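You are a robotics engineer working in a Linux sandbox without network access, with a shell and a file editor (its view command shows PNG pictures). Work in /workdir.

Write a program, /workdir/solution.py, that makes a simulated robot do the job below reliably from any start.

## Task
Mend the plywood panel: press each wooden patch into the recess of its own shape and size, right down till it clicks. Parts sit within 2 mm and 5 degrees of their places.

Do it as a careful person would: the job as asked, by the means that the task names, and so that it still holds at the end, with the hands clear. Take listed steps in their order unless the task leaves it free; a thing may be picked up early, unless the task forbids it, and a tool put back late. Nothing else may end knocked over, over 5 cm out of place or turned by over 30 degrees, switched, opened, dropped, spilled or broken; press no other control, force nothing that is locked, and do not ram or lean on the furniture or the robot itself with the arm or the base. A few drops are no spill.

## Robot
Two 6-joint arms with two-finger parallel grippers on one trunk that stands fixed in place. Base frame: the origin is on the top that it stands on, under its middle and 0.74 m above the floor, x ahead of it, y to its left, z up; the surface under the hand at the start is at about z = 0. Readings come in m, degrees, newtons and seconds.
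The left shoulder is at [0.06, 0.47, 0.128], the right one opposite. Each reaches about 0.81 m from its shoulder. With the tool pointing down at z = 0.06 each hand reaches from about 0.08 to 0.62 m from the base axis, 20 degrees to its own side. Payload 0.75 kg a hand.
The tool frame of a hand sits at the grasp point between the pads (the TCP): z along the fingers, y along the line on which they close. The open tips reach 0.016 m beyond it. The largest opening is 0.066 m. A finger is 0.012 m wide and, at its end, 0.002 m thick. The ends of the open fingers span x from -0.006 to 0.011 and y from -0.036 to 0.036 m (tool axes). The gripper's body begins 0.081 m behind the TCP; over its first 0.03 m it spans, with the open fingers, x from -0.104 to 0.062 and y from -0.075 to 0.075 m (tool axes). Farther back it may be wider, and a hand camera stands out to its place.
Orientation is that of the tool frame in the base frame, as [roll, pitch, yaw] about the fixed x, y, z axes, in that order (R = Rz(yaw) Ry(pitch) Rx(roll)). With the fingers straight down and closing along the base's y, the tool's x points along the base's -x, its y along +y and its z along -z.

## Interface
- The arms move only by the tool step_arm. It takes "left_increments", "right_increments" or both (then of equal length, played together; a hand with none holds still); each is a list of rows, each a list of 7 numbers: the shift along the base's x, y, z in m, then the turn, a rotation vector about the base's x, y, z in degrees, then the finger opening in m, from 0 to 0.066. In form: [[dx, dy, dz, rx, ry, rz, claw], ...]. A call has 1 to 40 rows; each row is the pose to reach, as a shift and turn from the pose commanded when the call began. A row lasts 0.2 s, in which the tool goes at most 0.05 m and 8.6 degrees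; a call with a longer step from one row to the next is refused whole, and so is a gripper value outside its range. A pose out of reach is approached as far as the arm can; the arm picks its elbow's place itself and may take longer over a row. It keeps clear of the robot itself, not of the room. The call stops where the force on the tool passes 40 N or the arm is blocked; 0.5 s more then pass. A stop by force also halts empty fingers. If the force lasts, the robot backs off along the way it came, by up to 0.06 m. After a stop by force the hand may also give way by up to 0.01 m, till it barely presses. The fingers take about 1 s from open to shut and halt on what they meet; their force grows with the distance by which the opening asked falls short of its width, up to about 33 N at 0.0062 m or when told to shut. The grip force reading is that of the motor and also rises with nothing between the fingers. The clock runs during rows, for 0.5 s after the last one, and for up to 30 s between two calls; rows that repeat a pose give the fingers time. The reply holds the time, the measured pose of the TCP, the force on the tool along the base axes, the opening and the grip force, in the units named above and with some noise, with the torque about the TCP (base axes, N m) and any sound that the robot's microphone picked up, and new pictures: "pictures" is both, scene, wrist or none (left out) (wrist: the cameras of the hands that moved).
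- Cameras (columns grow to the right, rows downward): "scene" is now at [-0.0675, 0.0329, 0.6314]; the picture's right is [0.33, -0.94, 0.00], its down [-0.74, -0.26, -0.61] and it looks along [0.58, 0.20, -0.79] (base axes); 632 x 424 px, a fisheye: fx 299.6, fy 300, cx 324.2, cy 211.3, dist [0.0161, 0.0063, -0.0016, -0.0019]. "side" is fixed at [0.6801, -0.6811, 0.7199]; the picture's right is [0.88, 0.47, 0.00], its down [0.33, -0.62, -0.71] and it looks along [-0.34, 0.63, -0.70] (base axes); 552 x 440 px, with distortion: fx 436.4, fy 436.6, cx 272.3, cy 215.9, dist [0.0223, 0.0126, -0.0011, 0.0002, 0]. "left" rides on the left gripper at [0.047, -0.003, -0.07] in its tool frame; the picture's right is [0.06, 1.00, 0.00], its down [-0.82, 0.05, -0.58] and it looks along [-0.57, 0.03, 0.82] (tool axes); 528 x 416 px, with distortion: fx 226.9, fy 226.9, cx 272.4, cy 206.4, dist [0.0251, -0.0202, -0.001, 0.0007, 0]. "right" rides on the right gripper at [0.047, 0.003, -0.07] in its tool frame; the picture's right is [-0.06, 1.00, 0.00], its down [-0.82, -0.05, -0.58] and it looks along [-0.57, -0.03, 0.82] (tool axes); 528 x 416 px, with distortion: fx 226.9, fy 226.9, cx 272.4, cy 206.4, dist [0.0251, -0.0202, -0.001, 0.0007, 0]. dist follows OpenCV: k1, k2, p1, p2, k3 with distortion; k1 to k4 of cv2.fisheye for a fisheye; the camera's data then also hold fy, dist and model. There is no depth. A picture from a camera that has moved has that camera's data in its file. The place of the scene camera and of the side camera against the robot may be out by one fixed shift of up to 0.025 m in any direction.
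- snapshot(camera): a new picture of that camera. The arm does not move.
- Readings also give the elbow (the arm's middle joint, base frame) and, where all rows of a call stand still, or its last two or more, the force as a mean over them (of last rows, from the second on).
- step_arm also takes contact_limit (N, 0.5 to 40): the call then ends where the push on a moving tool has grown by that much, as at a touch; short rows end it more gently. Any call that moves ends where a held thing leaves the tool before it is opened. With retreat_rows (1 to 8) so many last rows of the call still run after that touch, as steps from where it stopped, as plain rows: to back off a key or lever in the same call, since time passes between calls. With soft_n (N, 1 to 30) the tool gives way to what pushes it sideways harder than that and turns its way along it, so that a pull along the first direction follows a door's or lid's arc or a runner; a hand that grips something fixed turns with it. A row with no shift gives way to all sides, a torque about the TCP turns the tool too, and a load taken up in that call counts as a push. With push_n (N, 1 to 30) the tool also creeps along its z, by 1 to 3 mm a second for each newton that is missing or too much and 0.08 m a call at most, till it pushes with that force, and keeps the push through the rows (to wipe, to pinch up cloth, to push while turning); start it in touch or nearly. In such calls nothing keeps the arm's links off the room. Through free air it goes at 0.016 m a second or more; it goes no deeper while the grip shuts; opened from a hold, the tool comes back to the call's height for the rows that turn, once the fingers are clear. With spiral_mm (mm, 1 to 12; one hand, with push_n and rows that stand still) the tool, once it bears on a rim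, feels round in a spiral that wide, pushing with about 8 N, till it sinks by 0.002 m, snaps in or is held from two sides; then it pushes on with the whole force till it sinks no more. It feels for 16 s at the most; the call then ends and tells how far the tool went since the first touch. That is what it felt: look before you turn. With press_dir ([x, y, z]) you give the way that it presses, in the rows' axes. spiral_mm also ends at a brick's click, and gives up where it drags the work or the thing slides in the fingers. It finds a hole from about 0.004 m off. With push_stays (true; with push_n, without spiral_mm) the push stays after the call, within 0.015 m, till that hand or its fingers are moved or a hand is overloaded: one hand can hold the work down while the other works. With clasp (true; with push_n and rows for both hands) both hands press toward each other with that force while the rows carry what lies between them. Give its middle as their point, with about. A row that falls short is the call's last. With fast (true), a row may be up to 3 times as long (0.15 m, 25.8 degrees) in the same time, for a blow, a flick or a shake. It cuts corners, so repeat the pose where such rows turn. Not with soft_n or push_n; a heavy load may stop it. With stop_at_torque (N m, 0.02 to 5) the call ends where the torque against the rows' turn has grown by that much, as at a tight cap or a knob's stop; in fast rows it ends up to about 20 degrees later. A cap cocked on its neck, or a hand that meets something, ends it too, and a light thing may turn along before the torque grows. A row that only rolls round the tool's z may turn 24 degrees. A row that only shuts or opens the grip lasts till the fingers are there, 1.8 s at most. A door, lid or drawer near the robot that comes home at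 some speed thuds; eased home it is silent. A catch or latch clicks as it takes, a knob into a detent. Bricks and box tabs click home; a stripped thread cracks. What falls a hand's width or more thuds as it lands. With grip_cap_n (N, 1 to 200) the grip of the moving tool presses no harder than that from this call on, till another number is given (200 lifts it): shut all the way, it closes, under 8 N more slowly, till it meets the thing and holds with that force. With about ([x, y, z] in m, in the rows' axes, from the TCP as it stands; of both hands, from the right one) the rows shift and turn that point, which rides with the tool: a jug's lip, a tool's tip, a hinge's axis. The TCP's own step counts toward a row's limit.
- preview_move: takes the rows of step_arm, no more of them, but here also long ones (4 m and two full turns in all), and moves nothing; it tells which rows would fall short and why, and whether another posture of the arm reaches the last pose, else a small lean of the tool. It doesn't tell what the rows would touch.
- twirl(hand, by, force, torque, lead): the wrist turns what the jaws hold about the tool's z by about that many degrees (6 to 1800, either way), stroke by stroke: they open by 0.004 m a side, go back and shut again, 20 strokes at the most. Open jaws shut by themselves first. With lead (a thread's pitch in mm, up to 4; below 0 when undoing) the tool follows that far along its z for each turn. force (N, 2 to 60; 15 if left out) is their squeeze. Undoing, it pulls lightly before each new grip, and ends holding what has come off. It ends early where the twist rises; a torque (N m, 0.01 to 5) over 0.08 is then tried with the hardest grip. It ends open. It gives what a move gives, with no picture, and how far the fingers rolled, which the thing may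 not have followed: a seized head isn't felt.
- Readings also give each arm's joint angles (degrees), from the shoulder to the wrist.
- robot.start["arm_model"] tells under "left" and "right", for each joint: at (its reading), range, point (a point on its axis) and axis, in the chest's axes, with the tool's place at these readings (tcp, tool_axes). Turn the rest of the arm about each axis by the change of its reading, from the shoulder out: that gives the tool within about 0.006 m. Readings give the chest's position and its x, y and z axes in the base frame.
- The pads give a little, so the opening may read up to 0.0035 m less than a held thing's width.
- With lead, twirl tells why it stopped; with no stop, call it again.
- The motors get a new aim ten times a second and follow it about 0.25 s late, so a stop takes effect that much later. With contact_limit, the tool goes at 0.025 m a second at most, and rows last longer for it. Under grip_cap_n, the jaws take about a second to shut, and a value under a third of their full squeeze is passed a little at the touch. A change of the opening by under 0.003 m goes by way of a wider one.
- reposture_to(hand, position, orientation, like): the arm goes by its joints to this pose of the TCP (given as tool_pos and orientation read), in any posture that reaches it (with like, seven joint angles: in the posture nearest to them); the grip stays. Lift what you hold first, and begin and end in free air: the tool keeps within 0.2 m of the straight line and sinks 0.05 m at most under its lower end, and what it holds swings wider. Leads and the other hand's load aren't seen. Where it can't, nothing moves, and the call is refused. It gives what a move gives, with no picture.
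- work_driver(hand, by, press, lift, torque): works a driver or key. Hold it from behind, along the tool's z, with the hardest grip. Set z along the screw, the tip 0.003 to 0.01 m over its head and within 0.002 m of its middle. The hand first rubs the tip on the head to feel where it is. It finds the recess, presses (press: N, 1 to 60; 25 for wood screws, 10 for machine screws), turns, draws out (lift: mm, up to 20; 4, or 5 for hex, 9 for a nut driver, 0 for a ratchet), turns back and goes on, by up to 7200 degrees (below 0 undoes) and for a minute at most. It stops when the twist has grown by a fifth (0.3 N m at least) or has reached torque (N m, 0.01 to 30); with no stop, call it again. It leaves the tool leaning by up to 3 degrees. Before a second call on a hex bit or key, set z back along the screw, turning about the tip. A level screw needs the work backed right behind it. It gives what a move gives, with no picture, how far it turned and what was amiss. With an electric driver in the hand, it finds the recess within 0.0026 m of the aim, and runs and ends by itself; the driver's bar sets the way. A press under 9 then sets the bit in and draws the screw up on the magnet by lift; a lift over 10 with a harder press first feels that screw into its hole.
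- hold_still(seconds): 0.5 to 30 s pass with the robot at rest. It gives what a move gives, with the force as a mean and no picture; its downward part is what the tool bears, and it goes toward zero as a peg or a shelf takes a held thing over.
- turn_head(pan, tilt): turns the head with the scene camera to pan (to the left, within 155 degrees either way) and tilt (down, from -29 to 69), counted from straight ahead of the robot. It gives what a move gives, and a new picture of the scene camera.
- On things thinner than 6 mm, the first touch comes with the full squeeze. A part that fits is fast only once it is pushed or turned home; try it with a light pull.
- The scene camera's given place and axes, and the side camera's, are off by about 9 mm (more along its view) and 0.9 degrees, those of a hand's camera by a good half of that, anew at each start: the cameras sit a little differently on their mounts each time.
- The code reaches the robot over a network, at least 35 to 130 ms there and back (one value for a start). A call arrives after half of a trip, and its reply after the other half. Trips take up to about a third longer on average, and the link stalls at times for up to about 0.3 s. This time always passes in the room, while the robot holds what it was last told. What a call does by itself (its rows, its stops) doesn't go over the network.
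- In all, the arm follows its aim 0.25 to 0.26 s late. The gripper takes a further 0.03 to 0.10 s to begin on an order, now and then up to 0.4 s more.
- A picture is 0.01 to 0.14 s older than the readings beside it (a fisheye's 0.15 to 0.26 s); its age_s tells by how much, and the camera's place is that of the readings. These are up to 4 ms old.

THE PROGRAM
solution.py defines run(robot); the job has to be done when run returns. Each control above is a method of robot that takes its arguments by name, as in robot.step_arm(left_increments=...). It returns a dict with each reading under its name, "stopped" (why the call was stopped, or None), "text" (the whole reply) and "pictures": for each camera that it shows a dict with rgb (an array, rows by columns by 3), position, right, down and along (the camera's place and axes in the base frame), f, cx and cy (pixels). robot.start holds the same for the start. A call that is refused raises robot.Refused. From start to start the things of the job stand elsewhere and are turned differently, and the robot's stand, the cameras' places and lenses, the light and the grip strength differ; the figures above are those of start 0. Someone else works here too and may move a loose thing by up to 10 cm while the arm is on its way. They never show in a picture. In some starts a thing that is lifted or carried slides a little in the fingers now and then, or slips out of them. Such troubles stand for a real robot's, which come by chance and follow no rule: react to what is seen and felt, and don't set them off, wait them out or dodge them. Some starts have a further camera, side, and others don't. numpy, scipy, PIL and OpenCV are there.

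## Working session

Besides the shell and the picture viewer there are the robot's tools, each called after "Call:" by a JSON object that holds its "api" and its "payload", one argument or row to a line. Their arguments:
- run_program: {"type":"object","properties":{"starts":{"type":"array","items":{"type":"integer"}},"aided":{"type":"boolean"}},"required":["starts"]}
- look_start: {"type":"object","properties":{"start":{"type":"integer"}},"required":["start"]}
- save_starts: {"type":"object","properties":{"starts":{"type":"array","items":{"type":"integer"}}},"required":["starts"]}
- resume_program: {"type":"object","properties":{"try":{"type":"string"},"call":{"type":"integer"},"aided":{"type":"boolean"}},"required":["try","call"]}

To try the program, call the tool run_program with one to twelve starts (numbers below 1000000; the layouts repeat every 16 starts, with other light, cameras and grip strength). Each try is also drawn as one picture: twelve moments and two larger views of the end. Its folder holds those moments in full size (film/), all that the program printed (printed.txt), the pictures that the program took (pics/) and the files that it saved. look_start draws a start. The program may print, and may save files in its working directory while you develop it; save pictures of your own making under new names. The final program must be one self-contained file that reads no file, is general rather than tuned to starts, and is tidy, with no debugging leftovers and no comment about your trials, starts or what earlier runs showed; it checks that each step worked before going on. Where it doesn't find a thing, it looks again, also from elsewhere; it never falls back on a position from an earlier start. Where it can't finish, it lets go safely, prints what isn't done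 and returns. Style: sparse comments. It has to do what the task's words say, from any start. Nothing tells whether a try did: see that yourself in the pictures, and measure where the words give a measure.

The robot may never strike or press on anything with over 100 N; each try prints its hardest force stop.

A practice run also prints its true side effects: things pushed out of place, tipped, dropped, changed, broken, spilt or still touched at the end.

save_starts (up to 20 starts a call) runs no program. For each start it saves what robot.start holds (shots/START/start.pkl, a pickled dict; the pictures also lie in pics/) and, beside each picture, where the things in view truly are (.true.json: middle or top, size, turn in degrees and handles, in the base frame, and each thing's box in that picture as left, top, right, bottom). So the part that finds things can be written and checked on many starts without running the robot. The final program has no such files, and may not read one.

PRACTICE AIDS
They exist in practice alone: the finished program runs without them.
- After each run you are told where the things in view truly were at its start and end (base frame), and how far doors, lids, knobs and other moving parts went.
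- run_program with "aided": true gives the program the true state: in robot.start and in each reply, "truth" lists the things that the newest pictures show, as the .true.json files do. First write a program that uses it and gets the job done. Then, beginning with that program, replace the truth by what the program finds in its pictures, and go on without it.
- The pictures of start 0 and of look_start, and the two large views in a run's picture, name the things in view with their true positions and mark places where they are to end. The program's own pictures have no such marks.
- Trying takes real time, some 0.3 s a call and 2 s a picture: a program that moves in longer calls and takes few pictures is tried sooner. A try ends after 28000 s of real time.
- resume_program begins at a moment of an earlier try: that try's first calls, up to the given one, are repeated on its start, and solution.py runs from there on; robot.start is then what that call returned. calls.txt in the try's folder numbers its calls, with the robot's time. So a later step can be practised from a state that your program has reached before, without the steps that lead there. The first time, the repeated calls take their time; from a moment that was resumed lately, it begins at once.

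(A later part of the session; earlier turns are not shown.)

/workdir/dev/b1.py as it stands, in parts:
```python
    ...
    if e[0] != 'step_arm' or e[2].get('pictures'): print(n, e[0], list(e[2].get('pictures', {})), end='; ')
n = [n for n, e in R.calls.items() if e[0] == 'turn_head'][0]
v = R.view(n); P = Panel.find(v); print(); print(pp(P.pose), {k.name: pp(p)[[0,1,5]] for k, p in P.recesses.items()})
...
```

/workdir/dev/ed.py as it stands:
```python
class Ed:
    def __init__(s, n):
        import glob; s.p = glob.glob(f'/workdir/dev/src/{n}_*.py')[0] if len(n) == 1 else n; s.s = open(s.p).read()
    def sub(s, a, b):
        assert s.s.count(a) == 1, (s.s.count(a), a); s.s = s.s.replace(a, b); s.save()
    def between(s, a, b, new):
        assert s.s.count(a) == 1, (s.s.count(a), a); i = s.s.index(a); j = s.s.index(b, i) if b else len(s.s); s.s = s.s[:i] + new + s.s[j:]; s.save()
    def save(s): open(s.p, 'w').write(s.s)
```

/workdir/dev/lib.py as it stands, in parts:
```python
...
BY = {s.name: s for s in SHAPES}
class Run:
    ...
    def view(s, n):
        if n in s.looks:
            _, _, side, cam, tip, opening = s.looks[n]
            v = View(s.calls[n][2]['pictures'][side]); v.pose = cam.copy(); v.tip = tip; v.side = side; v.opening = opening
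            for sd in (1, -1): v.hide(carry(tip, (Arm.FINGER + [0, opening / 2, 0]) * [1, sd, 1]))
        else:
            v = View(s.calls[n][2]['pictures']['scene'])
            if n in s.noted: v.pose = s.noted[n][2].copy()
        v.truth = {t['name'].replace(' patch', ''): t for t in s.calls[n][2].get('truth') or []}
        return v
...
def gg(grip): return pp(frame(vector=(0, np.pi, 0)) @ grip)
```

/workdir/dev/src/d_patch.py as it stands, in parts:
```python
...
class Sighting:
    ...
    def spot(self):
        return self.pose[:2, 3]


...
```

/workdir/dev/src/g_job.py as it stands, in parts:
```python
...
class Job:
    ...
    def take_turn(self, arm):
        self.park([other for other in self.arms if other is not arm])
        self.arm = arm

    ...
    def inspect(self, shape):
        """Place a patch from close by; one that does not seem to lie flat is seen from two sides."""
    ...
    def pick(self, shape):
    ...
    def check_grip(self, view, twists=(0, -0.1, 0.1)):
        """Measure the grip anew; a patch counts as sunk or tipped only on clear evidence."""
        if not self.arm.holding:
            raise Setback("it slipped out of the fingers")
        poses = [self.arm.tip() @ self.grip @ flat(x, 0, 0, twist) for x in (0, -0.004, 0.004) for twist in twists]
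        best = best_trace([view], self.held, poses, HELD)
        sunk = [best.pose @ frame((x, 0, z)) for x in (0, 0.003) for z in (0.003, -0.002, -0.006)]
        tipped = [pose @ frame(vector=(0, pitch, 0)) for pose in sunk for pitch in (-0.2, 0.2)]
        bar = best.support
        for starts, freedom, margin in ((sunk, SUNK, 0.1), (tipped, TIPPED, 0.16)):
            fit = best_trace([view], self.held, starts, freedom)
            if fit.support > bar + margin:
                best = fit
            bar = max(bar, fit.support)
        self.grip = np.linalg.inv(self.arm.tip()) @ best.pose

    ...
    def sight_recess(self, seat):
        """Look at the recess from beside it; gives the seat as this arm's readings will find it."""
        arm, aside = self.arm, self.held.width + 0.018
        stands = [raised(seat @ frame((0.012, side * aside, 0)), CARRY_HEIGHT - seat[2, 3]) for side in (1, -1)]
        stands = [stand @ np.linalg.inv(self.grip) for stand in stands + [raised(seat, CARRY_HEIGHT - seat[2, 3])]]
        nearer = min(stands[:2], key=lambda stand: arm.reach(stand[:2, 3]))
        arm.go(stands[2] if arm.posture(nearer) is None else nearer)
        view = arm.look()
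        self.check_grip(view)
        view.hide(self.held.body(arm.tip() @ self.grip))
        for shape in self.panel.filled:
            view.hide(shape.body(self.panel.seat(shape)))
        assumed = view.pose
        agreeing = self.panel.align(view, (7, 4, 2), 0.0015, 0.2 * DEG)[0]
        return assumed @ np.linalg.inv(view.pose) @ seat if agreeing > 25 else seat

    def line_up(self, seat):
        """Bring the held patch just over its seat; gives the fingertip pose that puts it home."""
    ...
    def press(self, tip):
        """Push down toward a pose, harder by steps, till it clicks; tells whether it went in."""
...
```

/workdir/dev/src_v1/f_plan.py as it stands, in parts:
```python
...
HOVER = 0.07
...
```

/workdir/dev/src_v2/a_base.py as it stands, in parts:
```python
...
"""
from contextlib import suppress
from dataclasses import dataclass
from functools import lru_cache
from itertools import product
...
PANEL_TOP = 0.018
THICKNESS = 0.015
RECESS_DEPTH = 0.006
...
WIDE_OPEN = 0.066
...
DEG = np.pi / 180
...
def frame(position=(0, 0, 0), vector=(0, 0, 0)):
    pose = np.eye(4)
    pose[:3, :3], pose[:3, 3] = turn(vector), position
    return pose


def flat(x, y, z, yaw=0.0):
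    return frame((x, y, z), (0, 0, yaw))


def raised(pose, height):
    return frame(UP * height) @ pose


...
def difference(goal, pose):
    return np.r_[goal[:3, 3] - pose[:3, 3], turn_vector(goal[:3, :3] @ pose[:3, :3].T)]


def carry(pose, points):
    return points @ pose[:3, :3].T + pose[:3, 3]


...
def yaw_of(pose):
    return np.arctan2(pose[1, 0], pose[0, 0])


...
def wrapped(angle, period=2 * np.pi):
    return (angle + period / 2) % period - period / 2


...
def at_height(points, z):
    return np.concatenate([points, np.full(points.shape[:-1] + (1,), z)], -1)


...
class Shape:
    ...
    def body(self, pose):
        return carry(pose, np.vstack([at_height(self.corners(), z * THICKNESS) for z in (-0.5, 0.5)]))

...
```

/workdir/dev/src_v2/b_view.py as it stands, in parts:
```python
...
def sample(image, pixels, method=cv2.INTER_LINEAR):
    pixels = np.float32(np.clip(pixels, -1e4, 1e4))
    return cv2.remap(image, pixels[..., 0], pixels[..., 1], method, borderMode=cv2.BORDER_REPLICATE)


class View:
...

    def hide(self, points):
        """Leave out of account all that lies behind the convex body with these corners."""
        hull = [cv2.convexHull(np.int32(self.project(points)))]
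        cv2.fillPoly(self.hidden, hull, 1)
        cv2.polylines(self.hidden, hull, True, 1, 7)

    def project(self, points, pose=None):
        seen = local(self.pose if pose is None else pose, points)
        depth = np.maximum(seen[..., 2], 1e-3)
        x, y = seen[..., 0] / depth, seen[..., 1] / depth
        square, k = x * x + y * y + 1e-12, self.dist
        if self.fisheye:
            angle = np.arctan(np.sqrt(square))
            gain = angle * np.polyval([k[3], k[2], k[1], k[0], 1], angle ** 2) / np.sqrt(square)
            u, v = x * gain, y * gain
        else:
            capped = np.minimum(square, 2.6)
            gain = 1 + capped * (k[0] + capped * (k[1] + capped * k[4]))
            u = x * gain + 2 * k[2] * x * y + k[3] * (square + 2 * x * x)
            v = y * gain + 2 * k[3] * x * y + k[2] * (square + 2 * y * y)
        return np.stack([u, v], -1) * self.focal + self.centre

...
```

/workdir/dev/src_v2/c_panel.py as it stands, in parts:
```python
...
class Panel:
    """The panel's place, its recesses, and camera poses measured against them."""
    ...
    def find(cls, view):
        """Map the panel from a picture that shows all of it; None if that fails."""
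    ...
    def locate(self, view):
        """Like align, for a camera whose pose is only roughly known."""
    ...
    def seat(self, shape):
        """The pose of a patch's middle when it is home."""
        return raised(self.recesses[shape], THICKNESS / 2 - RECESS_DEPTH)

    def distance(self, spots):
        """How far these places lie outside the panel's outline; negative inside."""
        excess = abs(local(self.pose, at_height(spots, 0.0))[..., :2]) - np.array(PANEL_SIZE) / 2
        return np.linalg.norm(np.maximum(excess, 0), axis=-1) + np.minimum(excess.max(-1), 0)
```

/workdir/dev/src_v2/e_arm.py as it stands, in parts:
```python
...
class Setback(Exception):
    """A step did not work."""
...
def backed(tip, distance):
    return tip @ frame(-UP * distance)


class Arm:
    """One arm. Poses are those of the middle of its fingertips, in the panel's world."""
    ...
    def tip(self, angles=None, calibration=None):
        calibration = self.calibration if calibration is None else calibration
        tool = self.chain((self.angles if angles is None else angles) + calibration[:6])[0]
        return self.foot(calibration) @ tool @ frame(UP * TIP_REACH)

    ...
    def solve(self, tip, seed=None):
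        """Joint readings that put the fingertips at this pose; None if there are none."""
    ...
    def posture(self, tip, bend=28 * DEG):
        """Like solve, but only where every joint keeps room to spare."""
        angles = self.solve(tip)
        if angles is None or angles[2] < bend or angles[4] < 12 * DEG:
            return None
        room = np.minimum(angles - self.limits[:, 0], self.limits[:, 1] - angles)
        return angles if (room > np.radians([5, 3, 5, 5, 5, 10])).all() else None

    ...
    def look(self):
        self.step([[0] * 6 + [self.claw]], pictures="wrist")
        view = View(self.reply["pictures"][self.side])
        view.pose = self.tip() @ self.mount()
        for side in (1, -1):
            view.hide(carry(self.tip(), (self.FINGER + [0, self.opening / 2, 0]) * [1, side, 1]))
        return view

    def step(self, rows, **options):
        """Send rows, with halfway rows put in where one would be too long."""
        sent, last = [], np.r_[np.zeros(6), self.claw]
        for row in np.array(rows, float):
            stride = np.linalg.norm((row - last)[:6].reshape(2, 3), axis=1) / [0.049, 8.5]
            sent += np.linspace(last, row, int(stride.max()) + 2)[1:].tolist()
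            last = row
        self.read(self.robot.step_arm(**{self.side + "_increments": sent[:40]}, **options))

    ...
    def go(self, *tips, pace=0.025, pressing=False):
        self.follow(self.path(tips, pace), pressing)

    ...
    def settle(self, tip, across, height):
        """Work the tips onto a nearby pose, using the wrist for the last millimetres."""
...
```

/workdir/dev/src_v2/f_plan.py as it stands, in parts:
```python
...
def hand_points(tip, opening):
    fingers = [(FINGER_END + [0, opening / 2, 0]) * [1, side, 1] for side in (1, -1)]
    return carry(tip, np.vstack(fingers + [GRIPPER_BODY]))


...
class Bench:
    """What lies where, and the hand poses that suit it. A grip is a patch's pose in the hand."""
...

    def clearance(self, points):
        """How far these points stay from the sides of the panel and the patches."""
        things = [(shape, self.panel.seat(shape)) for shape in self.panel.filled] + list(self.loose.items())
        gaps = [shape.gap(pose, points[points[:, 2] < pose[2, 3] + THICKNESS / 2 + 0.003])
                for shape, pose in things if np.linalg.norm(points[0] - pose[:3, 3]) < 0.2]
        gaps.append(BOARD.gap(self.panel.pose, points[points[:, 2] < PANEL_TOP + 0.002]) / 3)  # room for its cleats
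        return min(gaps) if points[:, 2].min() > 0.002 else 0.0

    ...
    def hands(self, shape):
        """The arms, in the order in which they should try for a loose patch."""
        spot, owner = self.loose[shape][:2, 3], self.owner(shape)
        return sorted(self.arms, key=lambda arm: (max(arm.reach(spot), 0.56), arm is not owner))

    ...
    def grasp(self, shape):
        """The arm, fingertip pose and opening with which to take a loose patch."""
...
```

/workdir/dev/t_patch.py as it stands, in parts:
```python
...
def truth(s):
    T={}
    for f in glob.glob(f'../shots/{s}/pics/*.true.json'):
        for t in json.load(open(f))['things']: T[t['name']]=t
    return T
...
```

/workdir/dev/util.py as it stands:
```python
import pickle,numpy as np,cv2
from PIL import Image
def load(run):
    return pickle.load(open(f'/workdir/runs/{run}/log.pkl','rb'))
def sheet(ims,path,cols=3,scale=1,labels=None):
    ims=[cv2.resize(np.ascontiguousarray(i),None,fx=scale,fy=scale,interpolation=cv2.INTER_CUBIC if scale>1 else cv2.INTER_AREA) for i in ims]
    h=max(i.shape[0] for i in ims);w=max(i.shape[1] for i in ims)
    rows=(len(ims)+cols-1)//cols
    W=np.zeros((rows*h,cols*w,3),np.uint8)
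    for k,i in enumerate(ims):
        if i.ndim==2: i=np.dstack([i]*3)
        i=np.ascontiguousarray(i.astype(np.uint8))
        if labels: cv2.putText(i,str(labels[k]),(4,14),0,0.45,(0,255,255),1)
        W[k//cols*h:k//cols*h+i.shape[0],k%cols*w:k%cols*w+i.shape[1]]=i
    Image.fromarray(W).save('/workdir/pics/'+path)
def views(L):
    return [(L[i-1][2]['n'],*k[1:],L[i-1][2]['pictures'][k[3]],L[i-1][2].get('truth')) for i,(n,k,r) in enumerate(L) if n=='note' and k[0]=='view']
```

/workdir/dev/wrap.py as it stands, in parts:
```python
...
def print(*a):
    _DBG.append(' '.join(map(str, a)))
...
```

View /workdir/pics/b1.png

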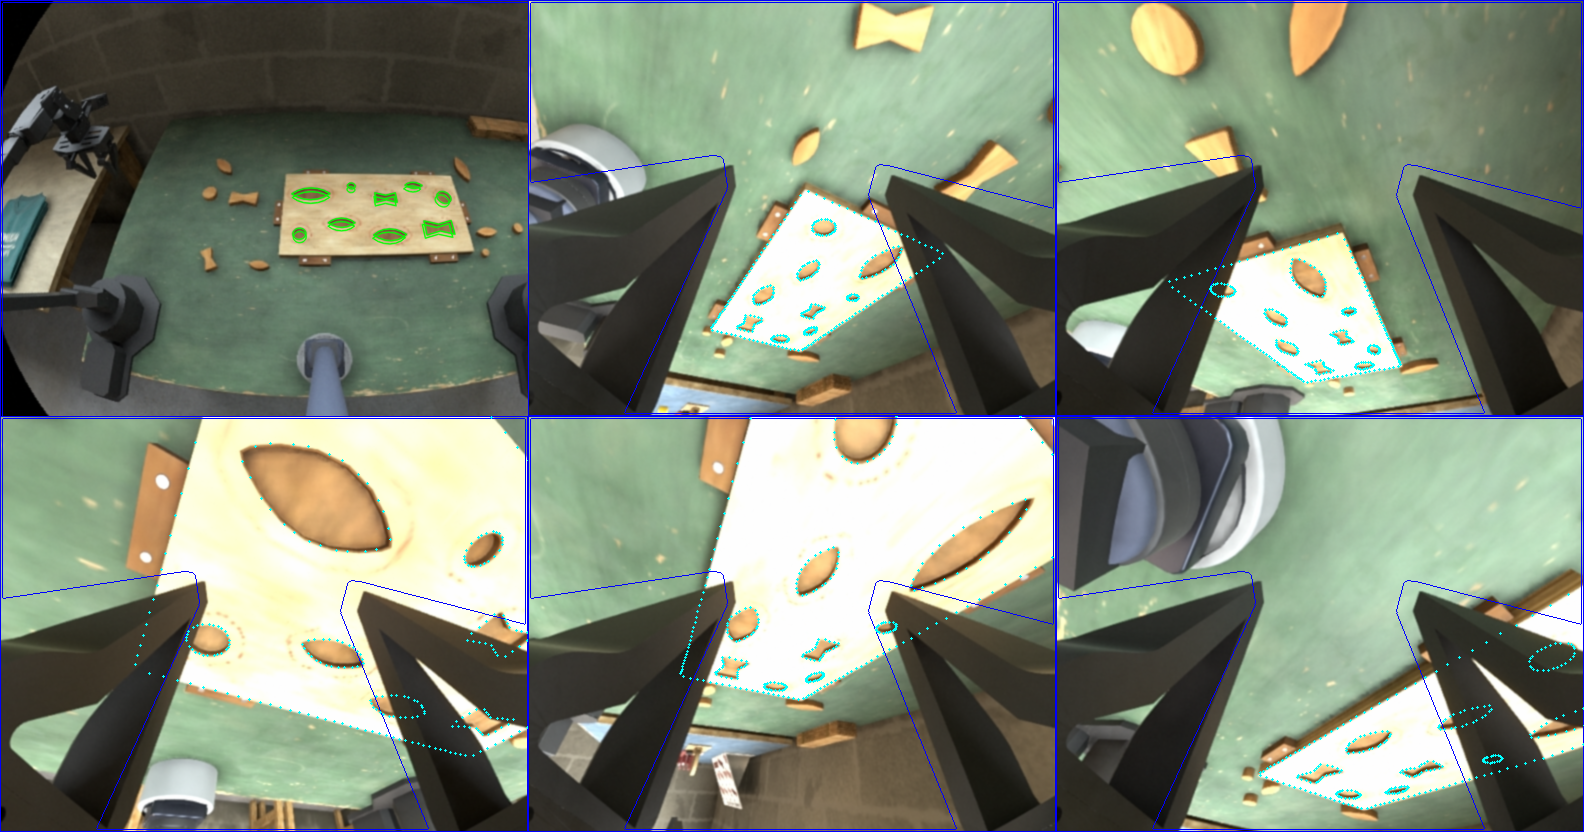

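```bash
cd /workdir/dev; cat > /tmp/e1.py <<'EOF'
from ed import Ed
c = Ed('c')
c.sub("        wood = (red > green) & (green > blue) & (green > 0.4 * np.percentile(green, 95))\n",
      "        wood = ((red > green) & (green > blue) | (red > 240)) & (green > 0.4 * np.percentile(green, 95))\n")
EOF
python3 - < /tmp/e1.py
cat > b2.py <<'EOF'
from lib import *
import lib
G = []
_rf = lib.robust_fit
def rf(*a, **k):
    r = _rf(*a, **k); G.append(r[0]); return r
lib.robust_fit = rf
for name in sys.argv[1:]:
    R = Run(name)
    n = [n for n, e in R.calls.items() if e[0] == 'turn_head'][0]
    P = Panel.find(R.view(n)); out = []
    for n in list(R.looks)[:14 if name != '13.21' else 7]:
        v = R.view(n); r = P.locate(v); out.append(f'{r[1]:.2f}/{G[-1][6]:+.2f}')
        if len(out) in (3, 10):
            f = sample(v.rgb, v.project(carry(P.pose, at_height(np.random.uniform(-.1, .1, (300, 2)) * [2, 1], 0.)))[None])[0]; out[-1] += str(np.percentile(f, 80, axis=0).astype(int))
    print(name, *out)
EOF
python3 b2.py 13.21 13.19 13.22 13.24 13.26 13.27 13.28 13.29
```

```text
13.21 0.96/+0.15 0.83/+0.30 0.86/+0.13[254 254 232] 0.89/+0.15 0.91/+0.21 0.92/+0.22 0.63/-0.04
13.19 0.98/-0.21 0.98/-0.19 0.86/-0.25[229 190 134] 0.98/-0.23 0.97/-0.16 0.96/-0.24 0.95/-0.23 0.98/-0.28 0.98/-0.21 0.95/-0.27[204 172 119] 0.92/-0.17 0.93/-0.28 0.96/-0.38 1.00/-0.25
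13.22 0.98/-0.21 0.96/-0.03 0.95/-0.21[253 239 189] 0.98/-0.09 0.97/-0.15 0.98/-0.18 0.93/-0.13 0.99/-0.09 0.98/-0.00 0.97/+0.07[212 182 138] 0.95/-0.05 0.98/+0.02 0.96/-0.06 0.98/-0.04
13.24 0.98/-0.17 0.97/-0.10 0.90/-0.19[202 167 121] 0.97/-0.15 0.99/-0.15 0.96/-0.21 0.99/-0.17 0.98/-0.18 0.97/-0.11 0.97/-0.20[216 181 132] 0.95/-0.17 0.98/-0.14 0.97/-0.23 0.98/-0.15
13.26 1.00/-0.16 0.98/-0.10 0.95/-0.20[225 184 136] 0.98/-0.15 0.99/-0.08 0.96/-0.12 0.98/-0.17 0.98/-0.12 0.98/-0.03 0.98/-0.01[212 172 126] 0.97/-0.12 0.98/-0.03 0.96/-0.15 0.99/-0.08
13.27 0.98/-0.22 0.98/-0.16 0.95/-0.22[254 227 169] 0.96/-0.17 0.96/-0.15 0.96/-0.20 0.98/-0.18 0.99/-0.14 0.97/-0.07 0.98/-0.06[254 244 185] 0.97/-0.14 0.98/-0.08 0.95/-0.21 0.98/-0.14
13.28 0.99/-0.10 0.98/-0.04 0.92/-0.05[254 224 158] 0.97/-0.07 0.99/-0.05 0.94/-0.12 0.99/-0.14 0.98/-0.17 0.98/-0.13 0.98/-0.23[248 201 141] 0.96/-0.19 0.97/-0.11 0.96/-0.23 0.97/-0.16
13.29 0.99/-0.22 0.96/-0.12 0.92/-0.20[253 227 173] 0.98/-0.18 0.98/-0.15 0.97/-0.23 0.96/-0.22 0.98/-0.17 0.98/-0.09 0.96/-0.08[196 167 125] 0.94/-0.14 0.99/-0.14 0.95/-0.18 1.00/-0.13
```

```bash
cd /workdir/dev; grep -n -B12 -m1 "no hand can" ../runs/013_start19/dbg.txt | cut -c1-170; grep -n -B12 -m1 "does not stay" ../runs/013_start19/dbg.txt | cut -c1-170; for s in 19 22 24 26 27 28 29; do grep -h "Setback" ../runs/013_start$s/dbg.txt | sed 's/.*: //' | cut -c1-70 ; done | sort | uniq -c
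```

```text
54-    [126] settle True 2 [ 0.13 -0.65  1.63  0.02 -0.27 -0.  ]
55-  [127] grip [-8.   1.3 10.2 -9.9  0.2 12.8] [0.42, 0.65, 0.71] SLID 0.0182 T[0.43, -0.072, 0.028] yaw 172.0 tilt 0
56-    [131] settle True 3 [ 0.64  0.39 -0.34  0.42 -0.42  0.05]
57-  [132] grip [-10.9   1.3   9.7  -9.9   0.2  13.4] [0.52, 0.52, 0.62] SLID 0.0185 T[0.433, -0.069, 0.025] yaw 168.0 tilt 7
58-  [133] press False  1 [-0.58  1.1  10.03  0.94 -0.7  -0.22] [12.6, 13.9, 28.3]
59-  [137] grip [-13.3   0.7   9.3  -9.9   0.2   8.7] [0.34, 0.38, 0.53] SLID 0.0185 T[0.434, -0.068, 0.039] yaw 167.0 tilt 7
60-  [137] drift [-0.45 -0.13 -0.2  -0.01  0.06  0.13]
61-Setback with the small round patch: there is no free place for it
62-Setback: there is no free place for it
63-Setback: there is no free place for it
64-Setback: there is no free place for it
65-[151] t=256.0 == small round
66:Setback with the small round patch: no hand can get at it
66-Setback with the small round patch: no hand can get at it
67-[152] t=260.3 == medium boat
68-  [153] grasp left patch [599.9 172.1   7.6  -0.   -0.   75. ] r 0.586 lean 10 open 50 [ 25.  55.  41.  12.  81. -78.] 0.1s
69-  [155] seen medium boat 0.91
70-  [155] grasp left patch [601.5 172.4   7.3   0.    0.1  74.1] r 0.586 lean -10 open 50 [ 24.  55.  40.  13.  82. 100.] 0.1s
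71-  [158] seen medium boat 0.87
72-  [158] grasp left patch [601.3 172.4   6.9   0.   -0.   73.5] r 0.587 lean 20 open 50 [ 21.  54.  44.  23.  79. -85.] 0.1s
73-  [161] seen medium boat 0.86
74-  [161] grasp left patch [601.3 172.8   7.1  -0.    0.1  73.9] r 0.585 lean -10 open 50 [ 24.  55.  41.  13.  81. 100.] 0.1s
75-  [164] seen medium boat 0.86
76-  [164] grasp left patch [601.9 172.1   6.8   0.   -0.   73.5] r 0.588 lean 20 open 50 [ 21.  54.  43.  23.  79. -85.] 0.1s
77-  [167] seen medium boat 0.91
78:Setback with the medium boat patch: it does not stay in one place
      1 a pose is out of reach
      4 it did not click
      3 it does not stay in one place
     74 no hand can get at it
      1 the fingers are not round it
      4 the force on the tool passed its limit at 40 N (the readings are from 
      1 the force on the tool passed its limit at 45 N (the readings are from 
      1 the force on the tool passed its limit at 46 N (the readings are from 
      2 the force on the tool passed its limit at 48 N (the readings are from 
      1 the held thing left the tool; the commanded pose is now the measured o
     52 there is no free place for it
```

```bash
cd /workdir/runs; for s in 19 22 24 26 27 28 29; do grep -h -B3 -E "force on the tool|out of reach|not round it|left the tool" 013_start$s/dbg.txt | cut -c1-150 | sed "s/^/$s /"; done
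```

```text
22   [458] grasp right patch [ 415.4 -290.2   27.6  -11.   -18.5 -158.3] r 0.372 lean 18 open 54 [ 16.   4. 127.  27.  34. -24.] 0.2s
22     [462] settle True 3 [ 1.06  0.18 -0.2   0.28 -0.9   0.04]
22   [464] shut 0.0377 seen 0.51 [  -6.8   -0.3   -0.8    0.9   -0.2 -179.7] z 25.5
22 Setback with the large round patch: stopped in row 4 (right hand): the held thing left the tool; the commanded pose is now the measured one
24   [171] grip [-9.6 -0.   9.7  0.2 -0.1 12.1] [0.5, 0.7, 0.66] SLID 0.0186 T[0.378, 0.029, 0.032] yaw -16.0 tilt 0
24     [175] settle True 3 [ 0.05 -0.58  2.82 -0.04 -0.13 -0.07]
24   [176] grip [-18.1   0.3  22.2   0.3  -0.2   6.6] [0.49, 0.61, 0.6] SLID 0.0186 T[0.381, 0.021, 0.025] yaw -22.0 tilt 3
24 Setback with the small round patch: stopped in row 3 (left hand): the force on the tool passed its limit at 40 N (the readings are from after the stop
24 --
24   [245] seen small boat 0.92
24   [246] grasp right patch [ 145.2 -356.5    7.2   -0.    -0.    69.2] r 0.141 lean -10 open 42 [ 58. -18. 153.  -2.  55. -11.] 0.1s
24     [249] settle True 2 [ 0.27  0.06 -0.9   0.41 -0.46  0.04]
24 Setback with the small boat patch: the fingers are not round it
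24 --
24   [404] grip [-13.5   1.2  13.9   0.4   0.1  12.3] [0.45, 0.63, 0.68] SLID 0.0284 T[0.235, 0.151, 0.025] yaw -1.0 tilt 2
24     [410] settle True 4 [ 0.15 -0.05  2.55 -0.37 -0.18  0.15]
24   [411] grip [-16.7   1.3  13.9   0.4   0.1  10.8] [0.45, 0.51, 0.59] SLID 0.0284 T[0.236, 0.147, 0.025] yaw -5.0 tilt 3
24 Setback with the medium round patch: stopped in row 5 (left hand): the force on the tool passed its limit at 48 N (the readings are from after the sto
26   [87] grip [-10.2   0.8   8.7   0.8  -0.6  -5.6] [0.47, 0.66, 0.66] SLID 0.029 T[0.235, 0.103, 0.025] yaw -66.0 tilt 2
26     [91] settle True 3 [ 0.58  0.09  2.94 -0.35 -0.21 -0.41]
26   [92] grip [-15.1  -0.1  14.9   0.8  -0.6 -12.2] [0.39, 0.54, 0.64] SLID 0.0291 T[0.237, 0.1, 0.025] yaw -60.0 tilt 3
26 Setback with the medium round patch: stopped in row 9 (left hand): the force on the tool passed its limit at 45 N (the readings are from after the sto
26 --
26   [363] drift [ 0.64  0.42  0.61 -0.09  0.12  0.08]
26     [366] settle True 2 [-0.6   0.57  0.46  0.18 -0.33 -0.1 ]
26   [367] grip [ -1.9  -0.4  -2.8 -19.1   0.7  -5.2] [0.67, 0.61, 0.68]  0.019 T[0.377, -0.021, 0.033] yaw 170.0 tilt 0
26 Setback with the small round patch: a pose is out of reach
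26 --
26   [400] grip [-9.3  0.   8.9  0.7 -0.2  5.7] [0.41, 0.76, 0.78] SLID 0.019 T[0.377, -0.022, 0.032] yaw 36.0 tilt 1
26     [403] settle True 2 [ 0.12 -0.24  2.61  0.36 -0.06 -0.06]
26   [404] grip [-15.6   0.6  19.1   0.7  -0.2   4.9] [0.46, 0.7, 0.66] SLID 0.019 T[0.382, -0.018, 0.025] yaw 36.0 tilt 2
26 Setback with the small round patch: stopped in row 2 (right hand): the force on the tool passed its limit at 40 N (the readings are from after the sto
27   [122] grip [-9.5 -1.2 10.4  0.2  0.1  1.5] [0.45, 0.6, 0.66] SLID 0.0285 T[0.237, 0.154, 0.025] yaw 23.0 tilt 0
27     [132] settle False 9 [-0.86 -0.37  1.56  0.27 -0.44 -0.04]
27   [133] grip [-13.4  -1.5  16.5   0.3   0.1  -4.2] [0.4, 0.53, 0.56] SLID 0.0285 T[0.238, 0.151, 0.025] yaw 15.0 tilt 5
27 Setback with the medium round patch: stopped in row 8 (left hand): the force on the tool passed its limit at 48 N (the readings are from after the sto
27 --
27   [267] grip [-9.8 -1.5 13.7  0.2  0.3  4.9] [0.44, 0.7, 0.71] SLID 0.0189 T[0.379, 0.027, 0.033] yaw -40.0 tilt 1
27     [274] settle True 5 [ 0.31  0.36  3.26 -0.4   0.19  0.02]
27   [275] grip [-16.4  -2.8  24.8   0.2   0.4   5.1] [0.45, 0.58, 0.6] SLID 0.0189 T[0.384, 0.023, 0.025] yaw -45.0 tilt 0
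27 Setback with the small round patch: stopped in row 3 (left hand): the force on the tool passed its limit at 40 N (the readings are from after the stop
28   [818] grip [-8.1 -0.9 10.1 -0.1  0.1 -7.3] [0.45, 0.59, 0.62] SLID 0.0287 T[0.286, 0.155, 0.029] yaw -157.0 tilt 0
28     [822] settle True 3 [-0.06 -0.19  2.97 -0.26  0.36 -0.16]
28   [823] grip [-11.2  -1.2  14.6  -0.1   0.1  -6.3] [0.43, 0.6, 0.6] SLID 0.0287 T[0.288, 0.153, 0.025] yaw -158.0 tilt 2
28 Setback with the medium round patch: stopped in row 8 (left hand): the force on the tool passed its limit at 46 N (the readings are from after the sto
29   [54] grip [-10.4   1.   10.3  10.3  -0.1   6.3] [0.47, 0.69, 0.76] SLID 0.0285 T[0.285, 0.057, 0.031] yaw -69.0 tilt 1
29     [57] settle True 2 [ 0.42  0.68  2.68  0.24 -0.01 -0.2 ]
29   [58] grip [-18.1   1.3  20.9  10.3  -0.1   5.9] [0.48, 0.6, 0.68] SLID 0.0285 T[0.291, 0.063, 0.025] yaw -70.0 tilt 2
29 Setback with the medium round patch: stopped in row 2 (right hand): the force on the tool passed its limit at 40 N (the readings are from after the st
```

```bash
cd /workdir/runs; for s in 19 22 24 26 27 28 29; do grep -h -B11 -E "did not click" 013_start$s/dbg.txt | grep -v settle | cut -c1-150 | sed "s/^/$s /"; done; grep -h TILTED 013*/dbg.txt
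```

```text
22   [426] grip [-6.7  0.1  4.4  0.5 -0.4 -0.5] [0.54, 0.66, 0.73] SLID 0.0385 T[0.393, -0.317, 0.032] yaw 113.0 tilt 1
22   [431] grip [-8.8  0.4  7.5  0.5 -0.4  7.3] [0.43, 0.62, 0.64] SLID 0.0385 T[0.396, -0.316, 0.026] yaw 114.0 tilt 1
22   [434] grip [ -3.5   0.3  -0.6 -13.9  -0.2  -0.8] [0.37, 0.44, 0.69] SLID 0.0385 T[0.399, -0.315, 0.025] yaw 106.0 tilt 0
22   [438] press True  4 [ 2.53  1.56 -2.6   0.84 -1.2  -0.21] [-4.2, -0.8, 31.3]
22   [445] press True  2 [ 0.22  0.9   2.74  0.24 -0.82 -0.15] [-0.7, 2.0, 27.4]
22   [450] press False  1 [ 2.73  2.01  4.82  0.52 -0.68  0.2 ] [-0.8, 0.8, 21.2]
22 Setback with the large round patch: it did not click
28   [375] grip [-4.8  0.2 -5.  10.8 -0.1 -0.8] [0.7, 0.73, 0.77]  0.0188 T[0.462, 0.046, 0.051] yaw -143.0 tilt 1
28   [375] drift [-0.16  0.26  0.26  0.13  0.16 -0.04]
28   [381] grip [-8.9 -0.7  2.7 10.8 -0.   5. ] [0.42, 0.74, 0.79] SLID 0.0188 T[0.427, 0.029, 0.03] yaw -143.0 tilt 1
28   [385] grip [-14.4  -1.   12.3  10.8  -0.1  -0.5] [0.5, 0.69, 0.69] SLID 0.0188 T[0.43, 0.025, 0.026] yaw -149.0 tilt 1
28   [391] grip [-19.3  -1.    2.6   5.2  -0.1   0.7] [0.44, 0.46, 0.67] SLID 0.0188 T[0.435, 0.022, 0.025] yaw -143.0 tilt 5
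28   [395] press True  4 [-2.35  0.15 -1.56 -0.64  0.32  0.05] [4.8, -4.2, 24.9]
28   [401] press False  1 [ 3.   -2.71  5.52 -0.9  -0.78 -0.12] [9.7, -12.5, 13.0]
28 Setback with the small round patch: it did not click
28 --
28   [463] grip [-26.9  -1.8 -17.1   7.7  -0.   -5.9] [0.37, 0.68, 0.98] SLID 0.0188 T[0.441, 0.017, 0.046] yaw -129.0 tilt 5
28   [467] grip [-31.3  -1.  -26.6   7.3  -0.   -0.2] [0.38, 0.74, 0.97] SLID 0.0188 T[0.444, 0.016, 0.057] yaw -123.0 tilt 3
28   [473] press True  6 [  0.16  -0.9  -27.85  -0.33   0.04  -0.11] [5.5, -6.0, 6.0]
28   [484] press True  4 [  0.82  -0.23 -13.53  -0.47  -0.31   0.09] [5.0, -7.1, 6.8]
28   [491] press True  3 [ -1.03   2.19 -13.89   0.33   0.1    0.14] [4.0, -4.5, 6.2]
28   [501] press False  6 [  4.33  -4.14 -15.57  -1.38  -1.48  -0.29] [7.1, -7.7, 13.1]
28 Setback with the small round patch: it did not click
28 --
28   [521] grip [-5.1 -0.9 -2.1  9.1  0.4  3. ] [0.59, 0.6, 0.7] SLID 0.0307 T[0.28, -0.054, 0.029] yaw 89.0 tilt 1
28   [527] grip [-7.  -0.8 -1.8  9.   0.4  5.5] [0.61, 0.64, 0.61] SLID 0.0307 T[0.281, -0.055, 0.029] yaw 87.0 tilt 1
28   [534] grip [-3.8 -0.5 -2.4  9.1  0.4  1.3] [0.5, 0.56, 0.56] SLID 0.0307 T[0.28, -0.058, 0.034] yaw 85.0 tilt 0
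28   [539] press True  5 [-0.51 -1.68 -3.19 -2.31 -0.36  0.16] [4.6, -9.4, 24.0]
28   [548] press True  4 [-0.51 -1.42  1.78 -1.17 -0.68  0.07] [3.7, -8.2, 24.0]
28   [557] press False  1 [ 1.6  -1.53  3.82 -0.31 -0.5   0.27] [4.5, -10.9, 15.2]
28 Setback with the medium boat patch: it did not click
  [457] TILTED 0.61 [ 415.4 -290.2   27.6  -11.   -18.5 -158.3] T[0.399, -0.314, 0.025] yaw 107.0 tilt 17
  [634] TILTED 0.55 [ 410.5 -294.7   19.1    0.1   -0.  -164.1] T[0.393, -0.317, 0.021] yaw 107.0 tilt 0
  [408] TILTED 0.61 [443.3  15.2  19.5 -10.8 -19.4  40.8] T[0.428, 0.028, 0.023] yaw -140.0 tilt 32
  [414] TILTED 0.67 [444.8  14.7  22.5 -15.   19.7 -11.5] T[0.428, 0.028, 0.023] yaw -140.0 tilt 32
```

```bash
cd /workdir/dev; grep -A6 "not round it" ../runs/013_start24/dbg.txt | cut -c1-150; cat > /tmp/e1.py <<'EOF'
from ed import Ed
a = Ed('a')
a.sub("from contextlib import suppress\n", "from contextlib import suppress\nfrom copy import copy\n")
b = Ed('b')
b.between("    def hide(self, points):", "    def project(", '''    def without(self, bodies):
        """This view, blind where it shows the convex bodies with these corners."""
        view = copy(self)
        view.hidden = self.hidden.copy()
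        for corners in bodies:
            hull = [cv2.convexHull(np.int32(self.project(corners)))]
            cv2.fillPoly(view.hidden, hull, 1)
            cv2.polylines(view.hidden, hull, True, 1, 7)
        return view

''')
e = Ed('e')
e.between("        for side in (1, -1):\n            view.hide(", "    def step(", '''        finger = self.FINGER + [0, self.opening / 2, 0]
        return view.without([carry(self.tip(), finger * [1, side, 1]) for side in (1, -1)])

''')
g = Ed('g')
g.sub('''        poses = [self.arm.tip() @ self.grip @ flat(x, 0, 0, twist)''', '''        view = view.without(self.bench.lookalikes(self.arm.tip()[:2, 3]))
        poses = [self.arm.tip() @ self.grip @ flat(x, 0, 0, twist)''')
g.sub('''        view.hide(self.held.body(arm.tip() @ self.grip))
        for shape in self.panel.filled:
            view.hide(shape.body(self.panel.seat(shape)))
''', '''        seated = [shape.body(self.panel.seat(shape)) for shape in self.panel.filled]
        view = view.without(seated + [self.held.body(arm.tip() @ self.grip)])
''')
f = Ed('f')
f.sub('''    def clearance(self, points):''', '''    def lookalikes(self, spot):
        """The corners of the recesses and seated patches near a spot."""
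        return [shape.body(self.panel.seat(shape)).clip(max=[9, 9, 9 if shape in self.panel.filled else PANEL_TOP])
                for shape, recess in self.panel.recesses.items() if np.linalg.norm(recess[:2, 3] - spot) < 0.13]

    def clearance(self, points):''')
l = Ed('lib.py')
l.sub("for sd in (1, -1): v.hide(carry(tip, (Arm.FINGER + [0, opening / 2, 0]) * [1, sd, 1]))", "v = v.without([carry(tip, (Arm.FINGER + [0, opening / 2, 0]) * [1, sd, 1]) for sd in (1, -1)])")
EOF
python3 - < /tmp/e1.py
cat > b3.py <<'EOF'
# re-run check_grip on the first look just above the recess
from lib import *
from types import SimpleNamespace as NS
for name in sys.argv[1:]:
    R = Run(name); ns = sorted(R.grips)
    for p, n in zip(ns, ns[1:]):
        _, _, nm, g0, g1 = R.grips[n]; v = R.view(n); pv = R.view(p); sh = BY[nm]
        if not (v.tip[2, 3] < 0.04 and pv.tip[2, 3] > 0.042 and abs(gg(g0)[2]) < 5.5 and n - p < 14 and R.panel.distance(v.tip[:2, 3]) < 0): continue
        R.panel.filled = {BY[k] for k, t in v.truth.items() if k in BY and abs(t['centre'][2] - 0.02) < 0.0015}
        J = NS(arm=NS(holding=True, tip=lambda: v.tip, opening=v.opening), held=sh, grip=g0, bench=Bench(R.panel, []), panel=R.panel)
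        Job.check_grip(J, v)
        t = v.truth.get(nm); hy = np.degrees(yaw_of(v.tip @ g0))
        print(name, n, f'{nm:16s}', 'old', (gg(g1) - gg(g0))[[0, 2, 3, 5]].round(1), 'new', (gg(J.grip) - gg(g0))[[0, 2, 3, 5]].round(1), 'yaw err', None if t is None or sh.kind == 'round' else round(wrapped(t['yaw'] - hy, 180), 1))
EOF
python3 b3.py 13.19 13.22 13.24 13.26 13.28 | cut -c1-130
```

```text
Setback with the small boat patch: the fingers are not round it
[254] t=403.7 == small boat
  [255] grasp right patch [ 145.2 -356.5    7.2   -0.    -0.    69.2] r 0.141 lean -10 open 42 [ 58. -18. 153.  -2.  55. -11.] 0.1s
  [257] seen small boat 0.79
  [258] grasp right patch [ 229.9 -377.1    7.5    0.    -0.    70.1] r 0.189 lean 10 open 42 [ 22. -22. 155.  11.  39. -58.] 0.1s
  [260] seen small boat 0.85
  [261] grasp right patch [ 230.1 -376.8    7.7   -0.1   -0.    69.9] r 0.189 lean 10 open 42 [ 22. -22. 155.  11.  39. -57.] 0.1s
13.19 49 small boat       old [ 0.3  0.1 -0.1  0. ] new [ 0.5  0.   0.  -0.3] yaw err 0.6
13.19 95 large butterfly  old [ 0.   0.  -0.1  0.5] new [0.1 0.  0.  0.3] yaw err 1.0
13.19 123 small round      old [-3.6  5.2  0.1  6. ] new [ 0.   0.   0.  -5.7] yaw err None
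13.19 223 large round      old [-0.3  0.1  0.   0. ] new [ 0.1 -0.1  0.  -6.3] yaw err None
13.19 274 large boat       old [ 0.2 -0.1 -0.1  0.3] new [ 0.   0.  -0.2  0.4] yaw err -0.1
13.19 320 tiny boat        old [-4.3  0.   0.   4.3] new [ 0.5 -0.1  0.   1. ] yaw err 0.2
13.19 349 medium round     old [-6.8  9.3 -0.1  6.6] new [ 0.2 -0.1  0.  -0.4] yaw err None
13.19 426 small butterfly  old [-0.2  0.2  0.   0.1] new [0.2 0.  0.  0.4] yaw err 0.1
13.19 494 medium boat      old [ 0.2  0.1 -0.1 -0.7] new [ 0.4  0.   0.  -0.3] yaw err 0.0
13.22 52 small round      old [-3.5  5.3  0.1 -5.1] new [ 0.   0.   0.  -6.2] yaw err None
13.22 135 medium boat      old [-2.   2.4 -0.3 -1.3] new [ 0.6  0.  -0.1  0.1] yaw err -0.8
13.22 150 medium boat      old [-0.3  0.1  0.  -0.5] new [-0.2  0.2  0.  -0.3] yaw err -1.5
13.22 194 tiny boat        old [ 0.4  0.1 -0.1 -5.2] new [1.2 0.  0.  0.8] yaw err -0.6
13.22 222 small boat       old [-0.1  0.2 -0.2  0.5] new [ 0.4  0.  -0.1  0.2] yaw err -0.8
13.22 265 large butterfly  old [-2.3  2.  -0.2  0.2] new [-0.3  0.  -0.1  0.7] yaw err -0.0
13.22 283 large butterfly  old [-0.2  0.  -0.2 -0.3] new [ 0.2 -0.1  0.   0.5] yaw err -0.6
13.22 327 large boat       old [-0.3  0.1 -0.2 -0.3] new [ 0.2  0.  -0.1 -0.7] yaw err -0.9
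13.22 387 large round      old [-3.8  4.8 -0.1  5.1] new [0.1 0.  0.  0.1] yaw err None
13.22 426 large round      old [-3.6  4.5  0.1 -0.9] new [ 0.2  0.   0.  -0.2] yaw err None
13.22 488 medium round     old [-5.8  8.1  0.  -6.2] new [-0.1  0.1  0.  -0.3] yaw err None
13.22 562 small butterfly  old [-2.8  3.6  0.   0.5] new [0.2 0.  0.  0.8] yaw err -0.8
13.22 578 small butterfly  old [-2.5  2.7 -0.1  0.3] new [-0.1  0.   0.   0.7] yaw err -1.0
13.22 621 small butterfly  old [-1.7  2.3  0.2 -0.3] new [ 0.2  0.   0.1 -0.9] yaw err 0.2
13.22 653 large round      old [ 0.   0.   0.  -0.8] new [ 0.2  0.   0.  -0.4] yaw err None
13.24 77 large boat       old [-0.2  0.  -0.1 -0.1] new [ 0.2  0.   0.  -0.4] yaw err -2.6
13.24 121 large round      old [-0.1  0.2 -0.1 -0.8] new [0.1 0.  0.  0.4] yaw err None
13.24 171 small round      old [-7.4 10.4  0.   6. ] new [0.  0.  0.  0.1] yaw err None
13.24 238 large butterfly  old [-0.6  0.4 -0.2  0.1] new [0.3 0.  0.1 0.1] yaw err -1.7
13.24 278 small boat       old [-0.7  1.6 -0.2  0.2] new [ 0.8 -0.2  0.  -0.2] yaw err -1.0
13.24 341 tiny boat        old [ 1.2 -0.1  0.   2.6] new [1.  0.  0.  0.9] yaw err -0.7
13.24 399 medium round     old [-5.   6.9  0.   4.9] new [ 0.3  0.   0.  -0.1] yaw err None
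13.24 468 small butterfly  old [-1.1  0.2  0.  -0.4] new [ 0.2  0.   0.  -0.6] yaw err -0.8
13.24 492 medium boat      old [-0.5  0.1 -0.1  0.5] new [-0.4  0.1 -0.1 -0.8] yaw err -2.6
13.26 83 medium round     old [-3.9  6.1  0.   0.5] new [0.7 0.  0.  0.1] yaw err None
13.26 147 tiny boat        old [-5.   7.1 -0.1 -0.2] new [ 0.7  0.  -0.1 -0.1] yaw err -0.8
13.26 185 tiny boat        old [ 0.7  0.  -0.1 -1.7] new [ 0.8  0.  -0.1  1.3] yaw err 0.6
13.26 201 tiny boat        old [ -1.5   0.9 -17.8   1.7] new [ 1.   0.  -0.1  1.6] yaw err 0.0
13.26 235 tiny boat        old [-4.4  6.2  0.   1.6] new [ 0.9  0.   0.  -0.9] yaw err -0.5
13.26 273 tiny boat        old [ -1.4   1.2 -13.4   1.3] new [ 0.8  0.   0.  -0.6] yaw err -0.1
13.26 294 small boat       old [0.9 0.  0.  2.2] new [ 0.6  0.   0.  -0.2] yaw err 1.1
13.26 345 large butterfly  old [-0.7  0.3 -0.2  0.4] new [0.2 0.1 0.  0.8] yaw err 0.7
13.26 367 small round      old [-1.5 -0.5  0.  -6. ] new [0.1 0.1 0.  0. ] yaw err None
13.26 400 small round      old [-6.5 10.   0.1 -0.1] new [0.  0.  0.  0.1] yaw err None
13.26 440 medium boat      old [-0.3  0.2 -0.2 -0.2] new [-0.1  0.   0.   0. ] yaw err -0.4
13.26 494 large boat       old [ 0.3 -0.1 -0.1  1.3] new [ 0.5 -0.1 -0.   1.4] yaw err 0.4
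13.26 550 large round      old [-2.3  2.9  0.   2.5] new [ 0.1  0.   0.  -0.3] yaw err None
13.26 614 small butterfly  old [-1.9  2.1 -0.1 -0.3] new [-0.1  0.  -0.1 -0.6] yaw err 0.5
13.26 626 small butterfly  old [-2.4  0.1  0.1  0.1] new [-0.3  0.   0.  -1. ] yaw err 0.8
13.28 72 small boat       old [-1.3  0.1 -0.2  3.6] new [ 0.5 -0.1  0.   1.8] yaw err 1.0
13.28 89 small boat       old [ -1.4  -0.9 -14.2   1.2] new [ 0.6  0.   0.  -0.2] yaw err -0.2
13.28 142 tiny boat        old [-4.4  5.3 -0.1  1.3] new [0.4 0.  0.  0.7] yaw err 1.2
13.28 161 tiny boat        old [  0.9  -2.9 -15.8   6.9] new [0.2 0.  0.  6.1] yaw err 4.2
13.28 196 tiny boat        old [-0.4  0.   0.1  4.3] new [-0.5  0.1  0.  -0.5] yaw err 0.2
13.28 252 large boat       old [-0.6 -0.1 -0.1  0.8] new [-0.2 -0.1 -0.1  0.9] yaw err 0.9
13.28 308 large butterfly  old [-0.4  0.1 -0.1 -0.3] new [0.  0.  0.1 0.1] yaw err 0.6
13.28 359 small round      old [-5.5  1.   0.1  0.9] new [0.1 0.  0.  0. ] yaw err None
13.28 381 small round      old [-4.1  7.7  0.   5.8] new [ 0.3  0.   0.  -6. ] yaw err None
13.28 438 small round      old [-5.   0.9  0.  -0.5] new [ 0.2 -0.1  0.  -5.8] yaw err None
13.28 460 small round      old [-4.8 -7.5 -3.8 -5.7] new [0. 0. 0. 5.] yaw err None
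13.28 521 medium boat      old [-1.5  0.4 -0.1  2.1] new [-0.1  0.   0.   0.2] yaw err -0.4
13.28 578 medium boat      old [ 0.4 -0.1  0.1  1. ] new [ 0.1  0.1  0.  -0.5] yaw err 0.8
13.28 627 medium boat      old [-0.5  0.  -0.2  0.2] new [-0.2  0.  -0.1 -0.3] yaw err 0.9
13.28 672 large round      old [-4.   4.5  0.  -5.7] new [-0.2  0.   0.   0.3] yaw err None
13.28 714 large round      old [-3.3  4.   0.1 -1.5] new [ 0.1  0.   0.  -5.3] yaw err None
13.28 751 large round      old [ 0.   0.1 -0.1  0.7] new [ 0.2  0.   0.  -0.2] yaw err None
13.28 815 medium round     old [-2.5  3.   0.  -7.6] new [-0.3  0.   0.  -5.8] yaw err None
13.28 879 small butterfly  old [-3.3  3.2 -0.3 -0.4] new [-0.3  0.   0.  -1.1] yaw err 1.5
13.28 892 small butterfly  old [-2.1  2.2  0.   0.4] new [-0.1  0.   0.  -0.1] yaw err 2.1
13.28 923 small round      old [-4.8  0.9  0.  -0.8] new [0.  0.  0.  0.2] yaw err None
13.28 969 small round      old [-5.1  8.   0.  -0.2] new [ 0.   0.   0.  -0.1] yaw err None
```

```bash
cd /workdir/dev; cat > /tmp/e1.py <<'EOF'
from ed import Ed
g = Ed('g')
g.between("    def line_up(self, seat):", "    def press(self, tip):", "")
g.sub('''            if self.press(self.line_up(found @ frame((offset, 0, 0)))):
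''', '''            tip = found @ frame((offset, 0, 0)) @ np.linalg.inv(self.grip)
            arm.go(raised(tip, RECESS_DEPTH + 0.022), pace=0.012)
            arm.settle(raised(tip, RECESS_DEPTH + 0.02), 0.003, 0.005)
            arm.settle(raised(tip, RECESS_DEPTH + 0.006), 0.0007, 0.0035)
            if self.press(tip):
''')
g.between("        looked_from = None\n", "    def pick(self, shape):", '''        watcher = None
        for _ in range(5):
            if watcher is None:
                self.take_turn(self.bench.hands(shape)[0])
            arm, tip, opening = self.bench.grasp(shape)
            if arm is watcher and arm.hovers_over(tip):
                arm.claw = opening
                return tip
            self.take_turn(arm)
            arm.claw = WIDE_OPEN
            arm.go(backed(tip, HOVER))
            self.inspect(shape)
            watcher = arm
        raise Setback("it does not stay in one place")

''')
g.sub('''        self.bench.loose[self.held] = flat(*corners.mean(0)[:2], THICKNESS / 2)
''', '''        self.bench.loose[self.held] = arm.tip() @ self.grip
''')
e = Ed('e')
e.sub('''    def learn(self, angles''', '''    def hovers_over(self, tip):
        miss = difference(backed(tip, HOVER), self.tip())
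        return np.linalg.norm(miss[:3]) < 0.02 and np.linalg.norm(miss[3:]) < 0.4

    def can_come_down_to(self, tip):
        if self.hovers_over(tip):
            return self.posture(tip, spare=-2 * DEG) is not None
        return self.posture(tip) is not None and self.posture(backed(tip, HOVER)) is not None

    def learn(self, angles''')
e.between('''    def posture(self, tip''', '''    def hovers_over''', '''    def posture(self, tip, bend=28 * DEG, spare=0.0):
        """Like solve, but only where the elbow stays bent and no joint comes near its limit."""
        angles = self.solve(tip)
        if angles is None:
            return None
        room = np.minimum(angles - self.limits[:, 0], self.limits[:, 1] - angles) - np.radians([5, 3, 5, 5, 5, 10])
        return angles if min(room.min(), angles[2] - bend, angles[4] - 12 * DEG) > spare else None

''')
f = Ed('f')
f.sub('''                if arm.posture(tip) is None or arm.posture(backed(tip, HOVER)) is None:
''', '''                if not arm.can_come_down_to(tip):
''')
f.sub('''        raise Setback("no hand can get at it")''', '''        del self.loose[shape]
        raise Setback("no hand can get at it")''')
f.sub('''        return min(gaps) if points[:, 2].min() > 0.002 else 0.0
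''', '''        return min(gaps)
''')
f.sub('''                if not arm.can_come_down_to(tip):
''', '''                if hand_points(tip, openings[-1])[:, 2].min() < 0.002 or not arm.can_come_down_to(tip):
''')
EOF
python3 - < /tmp/e1.py; sed -n '/def grasp(self/,/def resting/p' src/f_plan.py
```

```text
    def grasp(self, shape):
        """The arm, fingertip pose and opening with which to take a loose patch."""
        openings = np.arange(WIDE_OPEN, shape.girth() + 0.004, -0.004)[::-1]
        for arm in self.hands(shape):
            for _, tip in sorted(self.grasps(arm, shape), key=lambda option: option[0]):
                if hand_points(tip, openings[-1])[:, 2].min() < 0.002 or not arm.can_come_down_to(tip):
                    continue
                room = [min(self.clearance(hand_points(tip, opening)), 0.008) for opening in openings]
                if max(room) > 0.002 and arm.clears_robot(tip):
                    return arm, tip, openings[np.argmax(room)]
        del self.loose[shape]
        raise Setback("no hand can get at it")

    def resting(self, arm, shape, grip, clutter):
```

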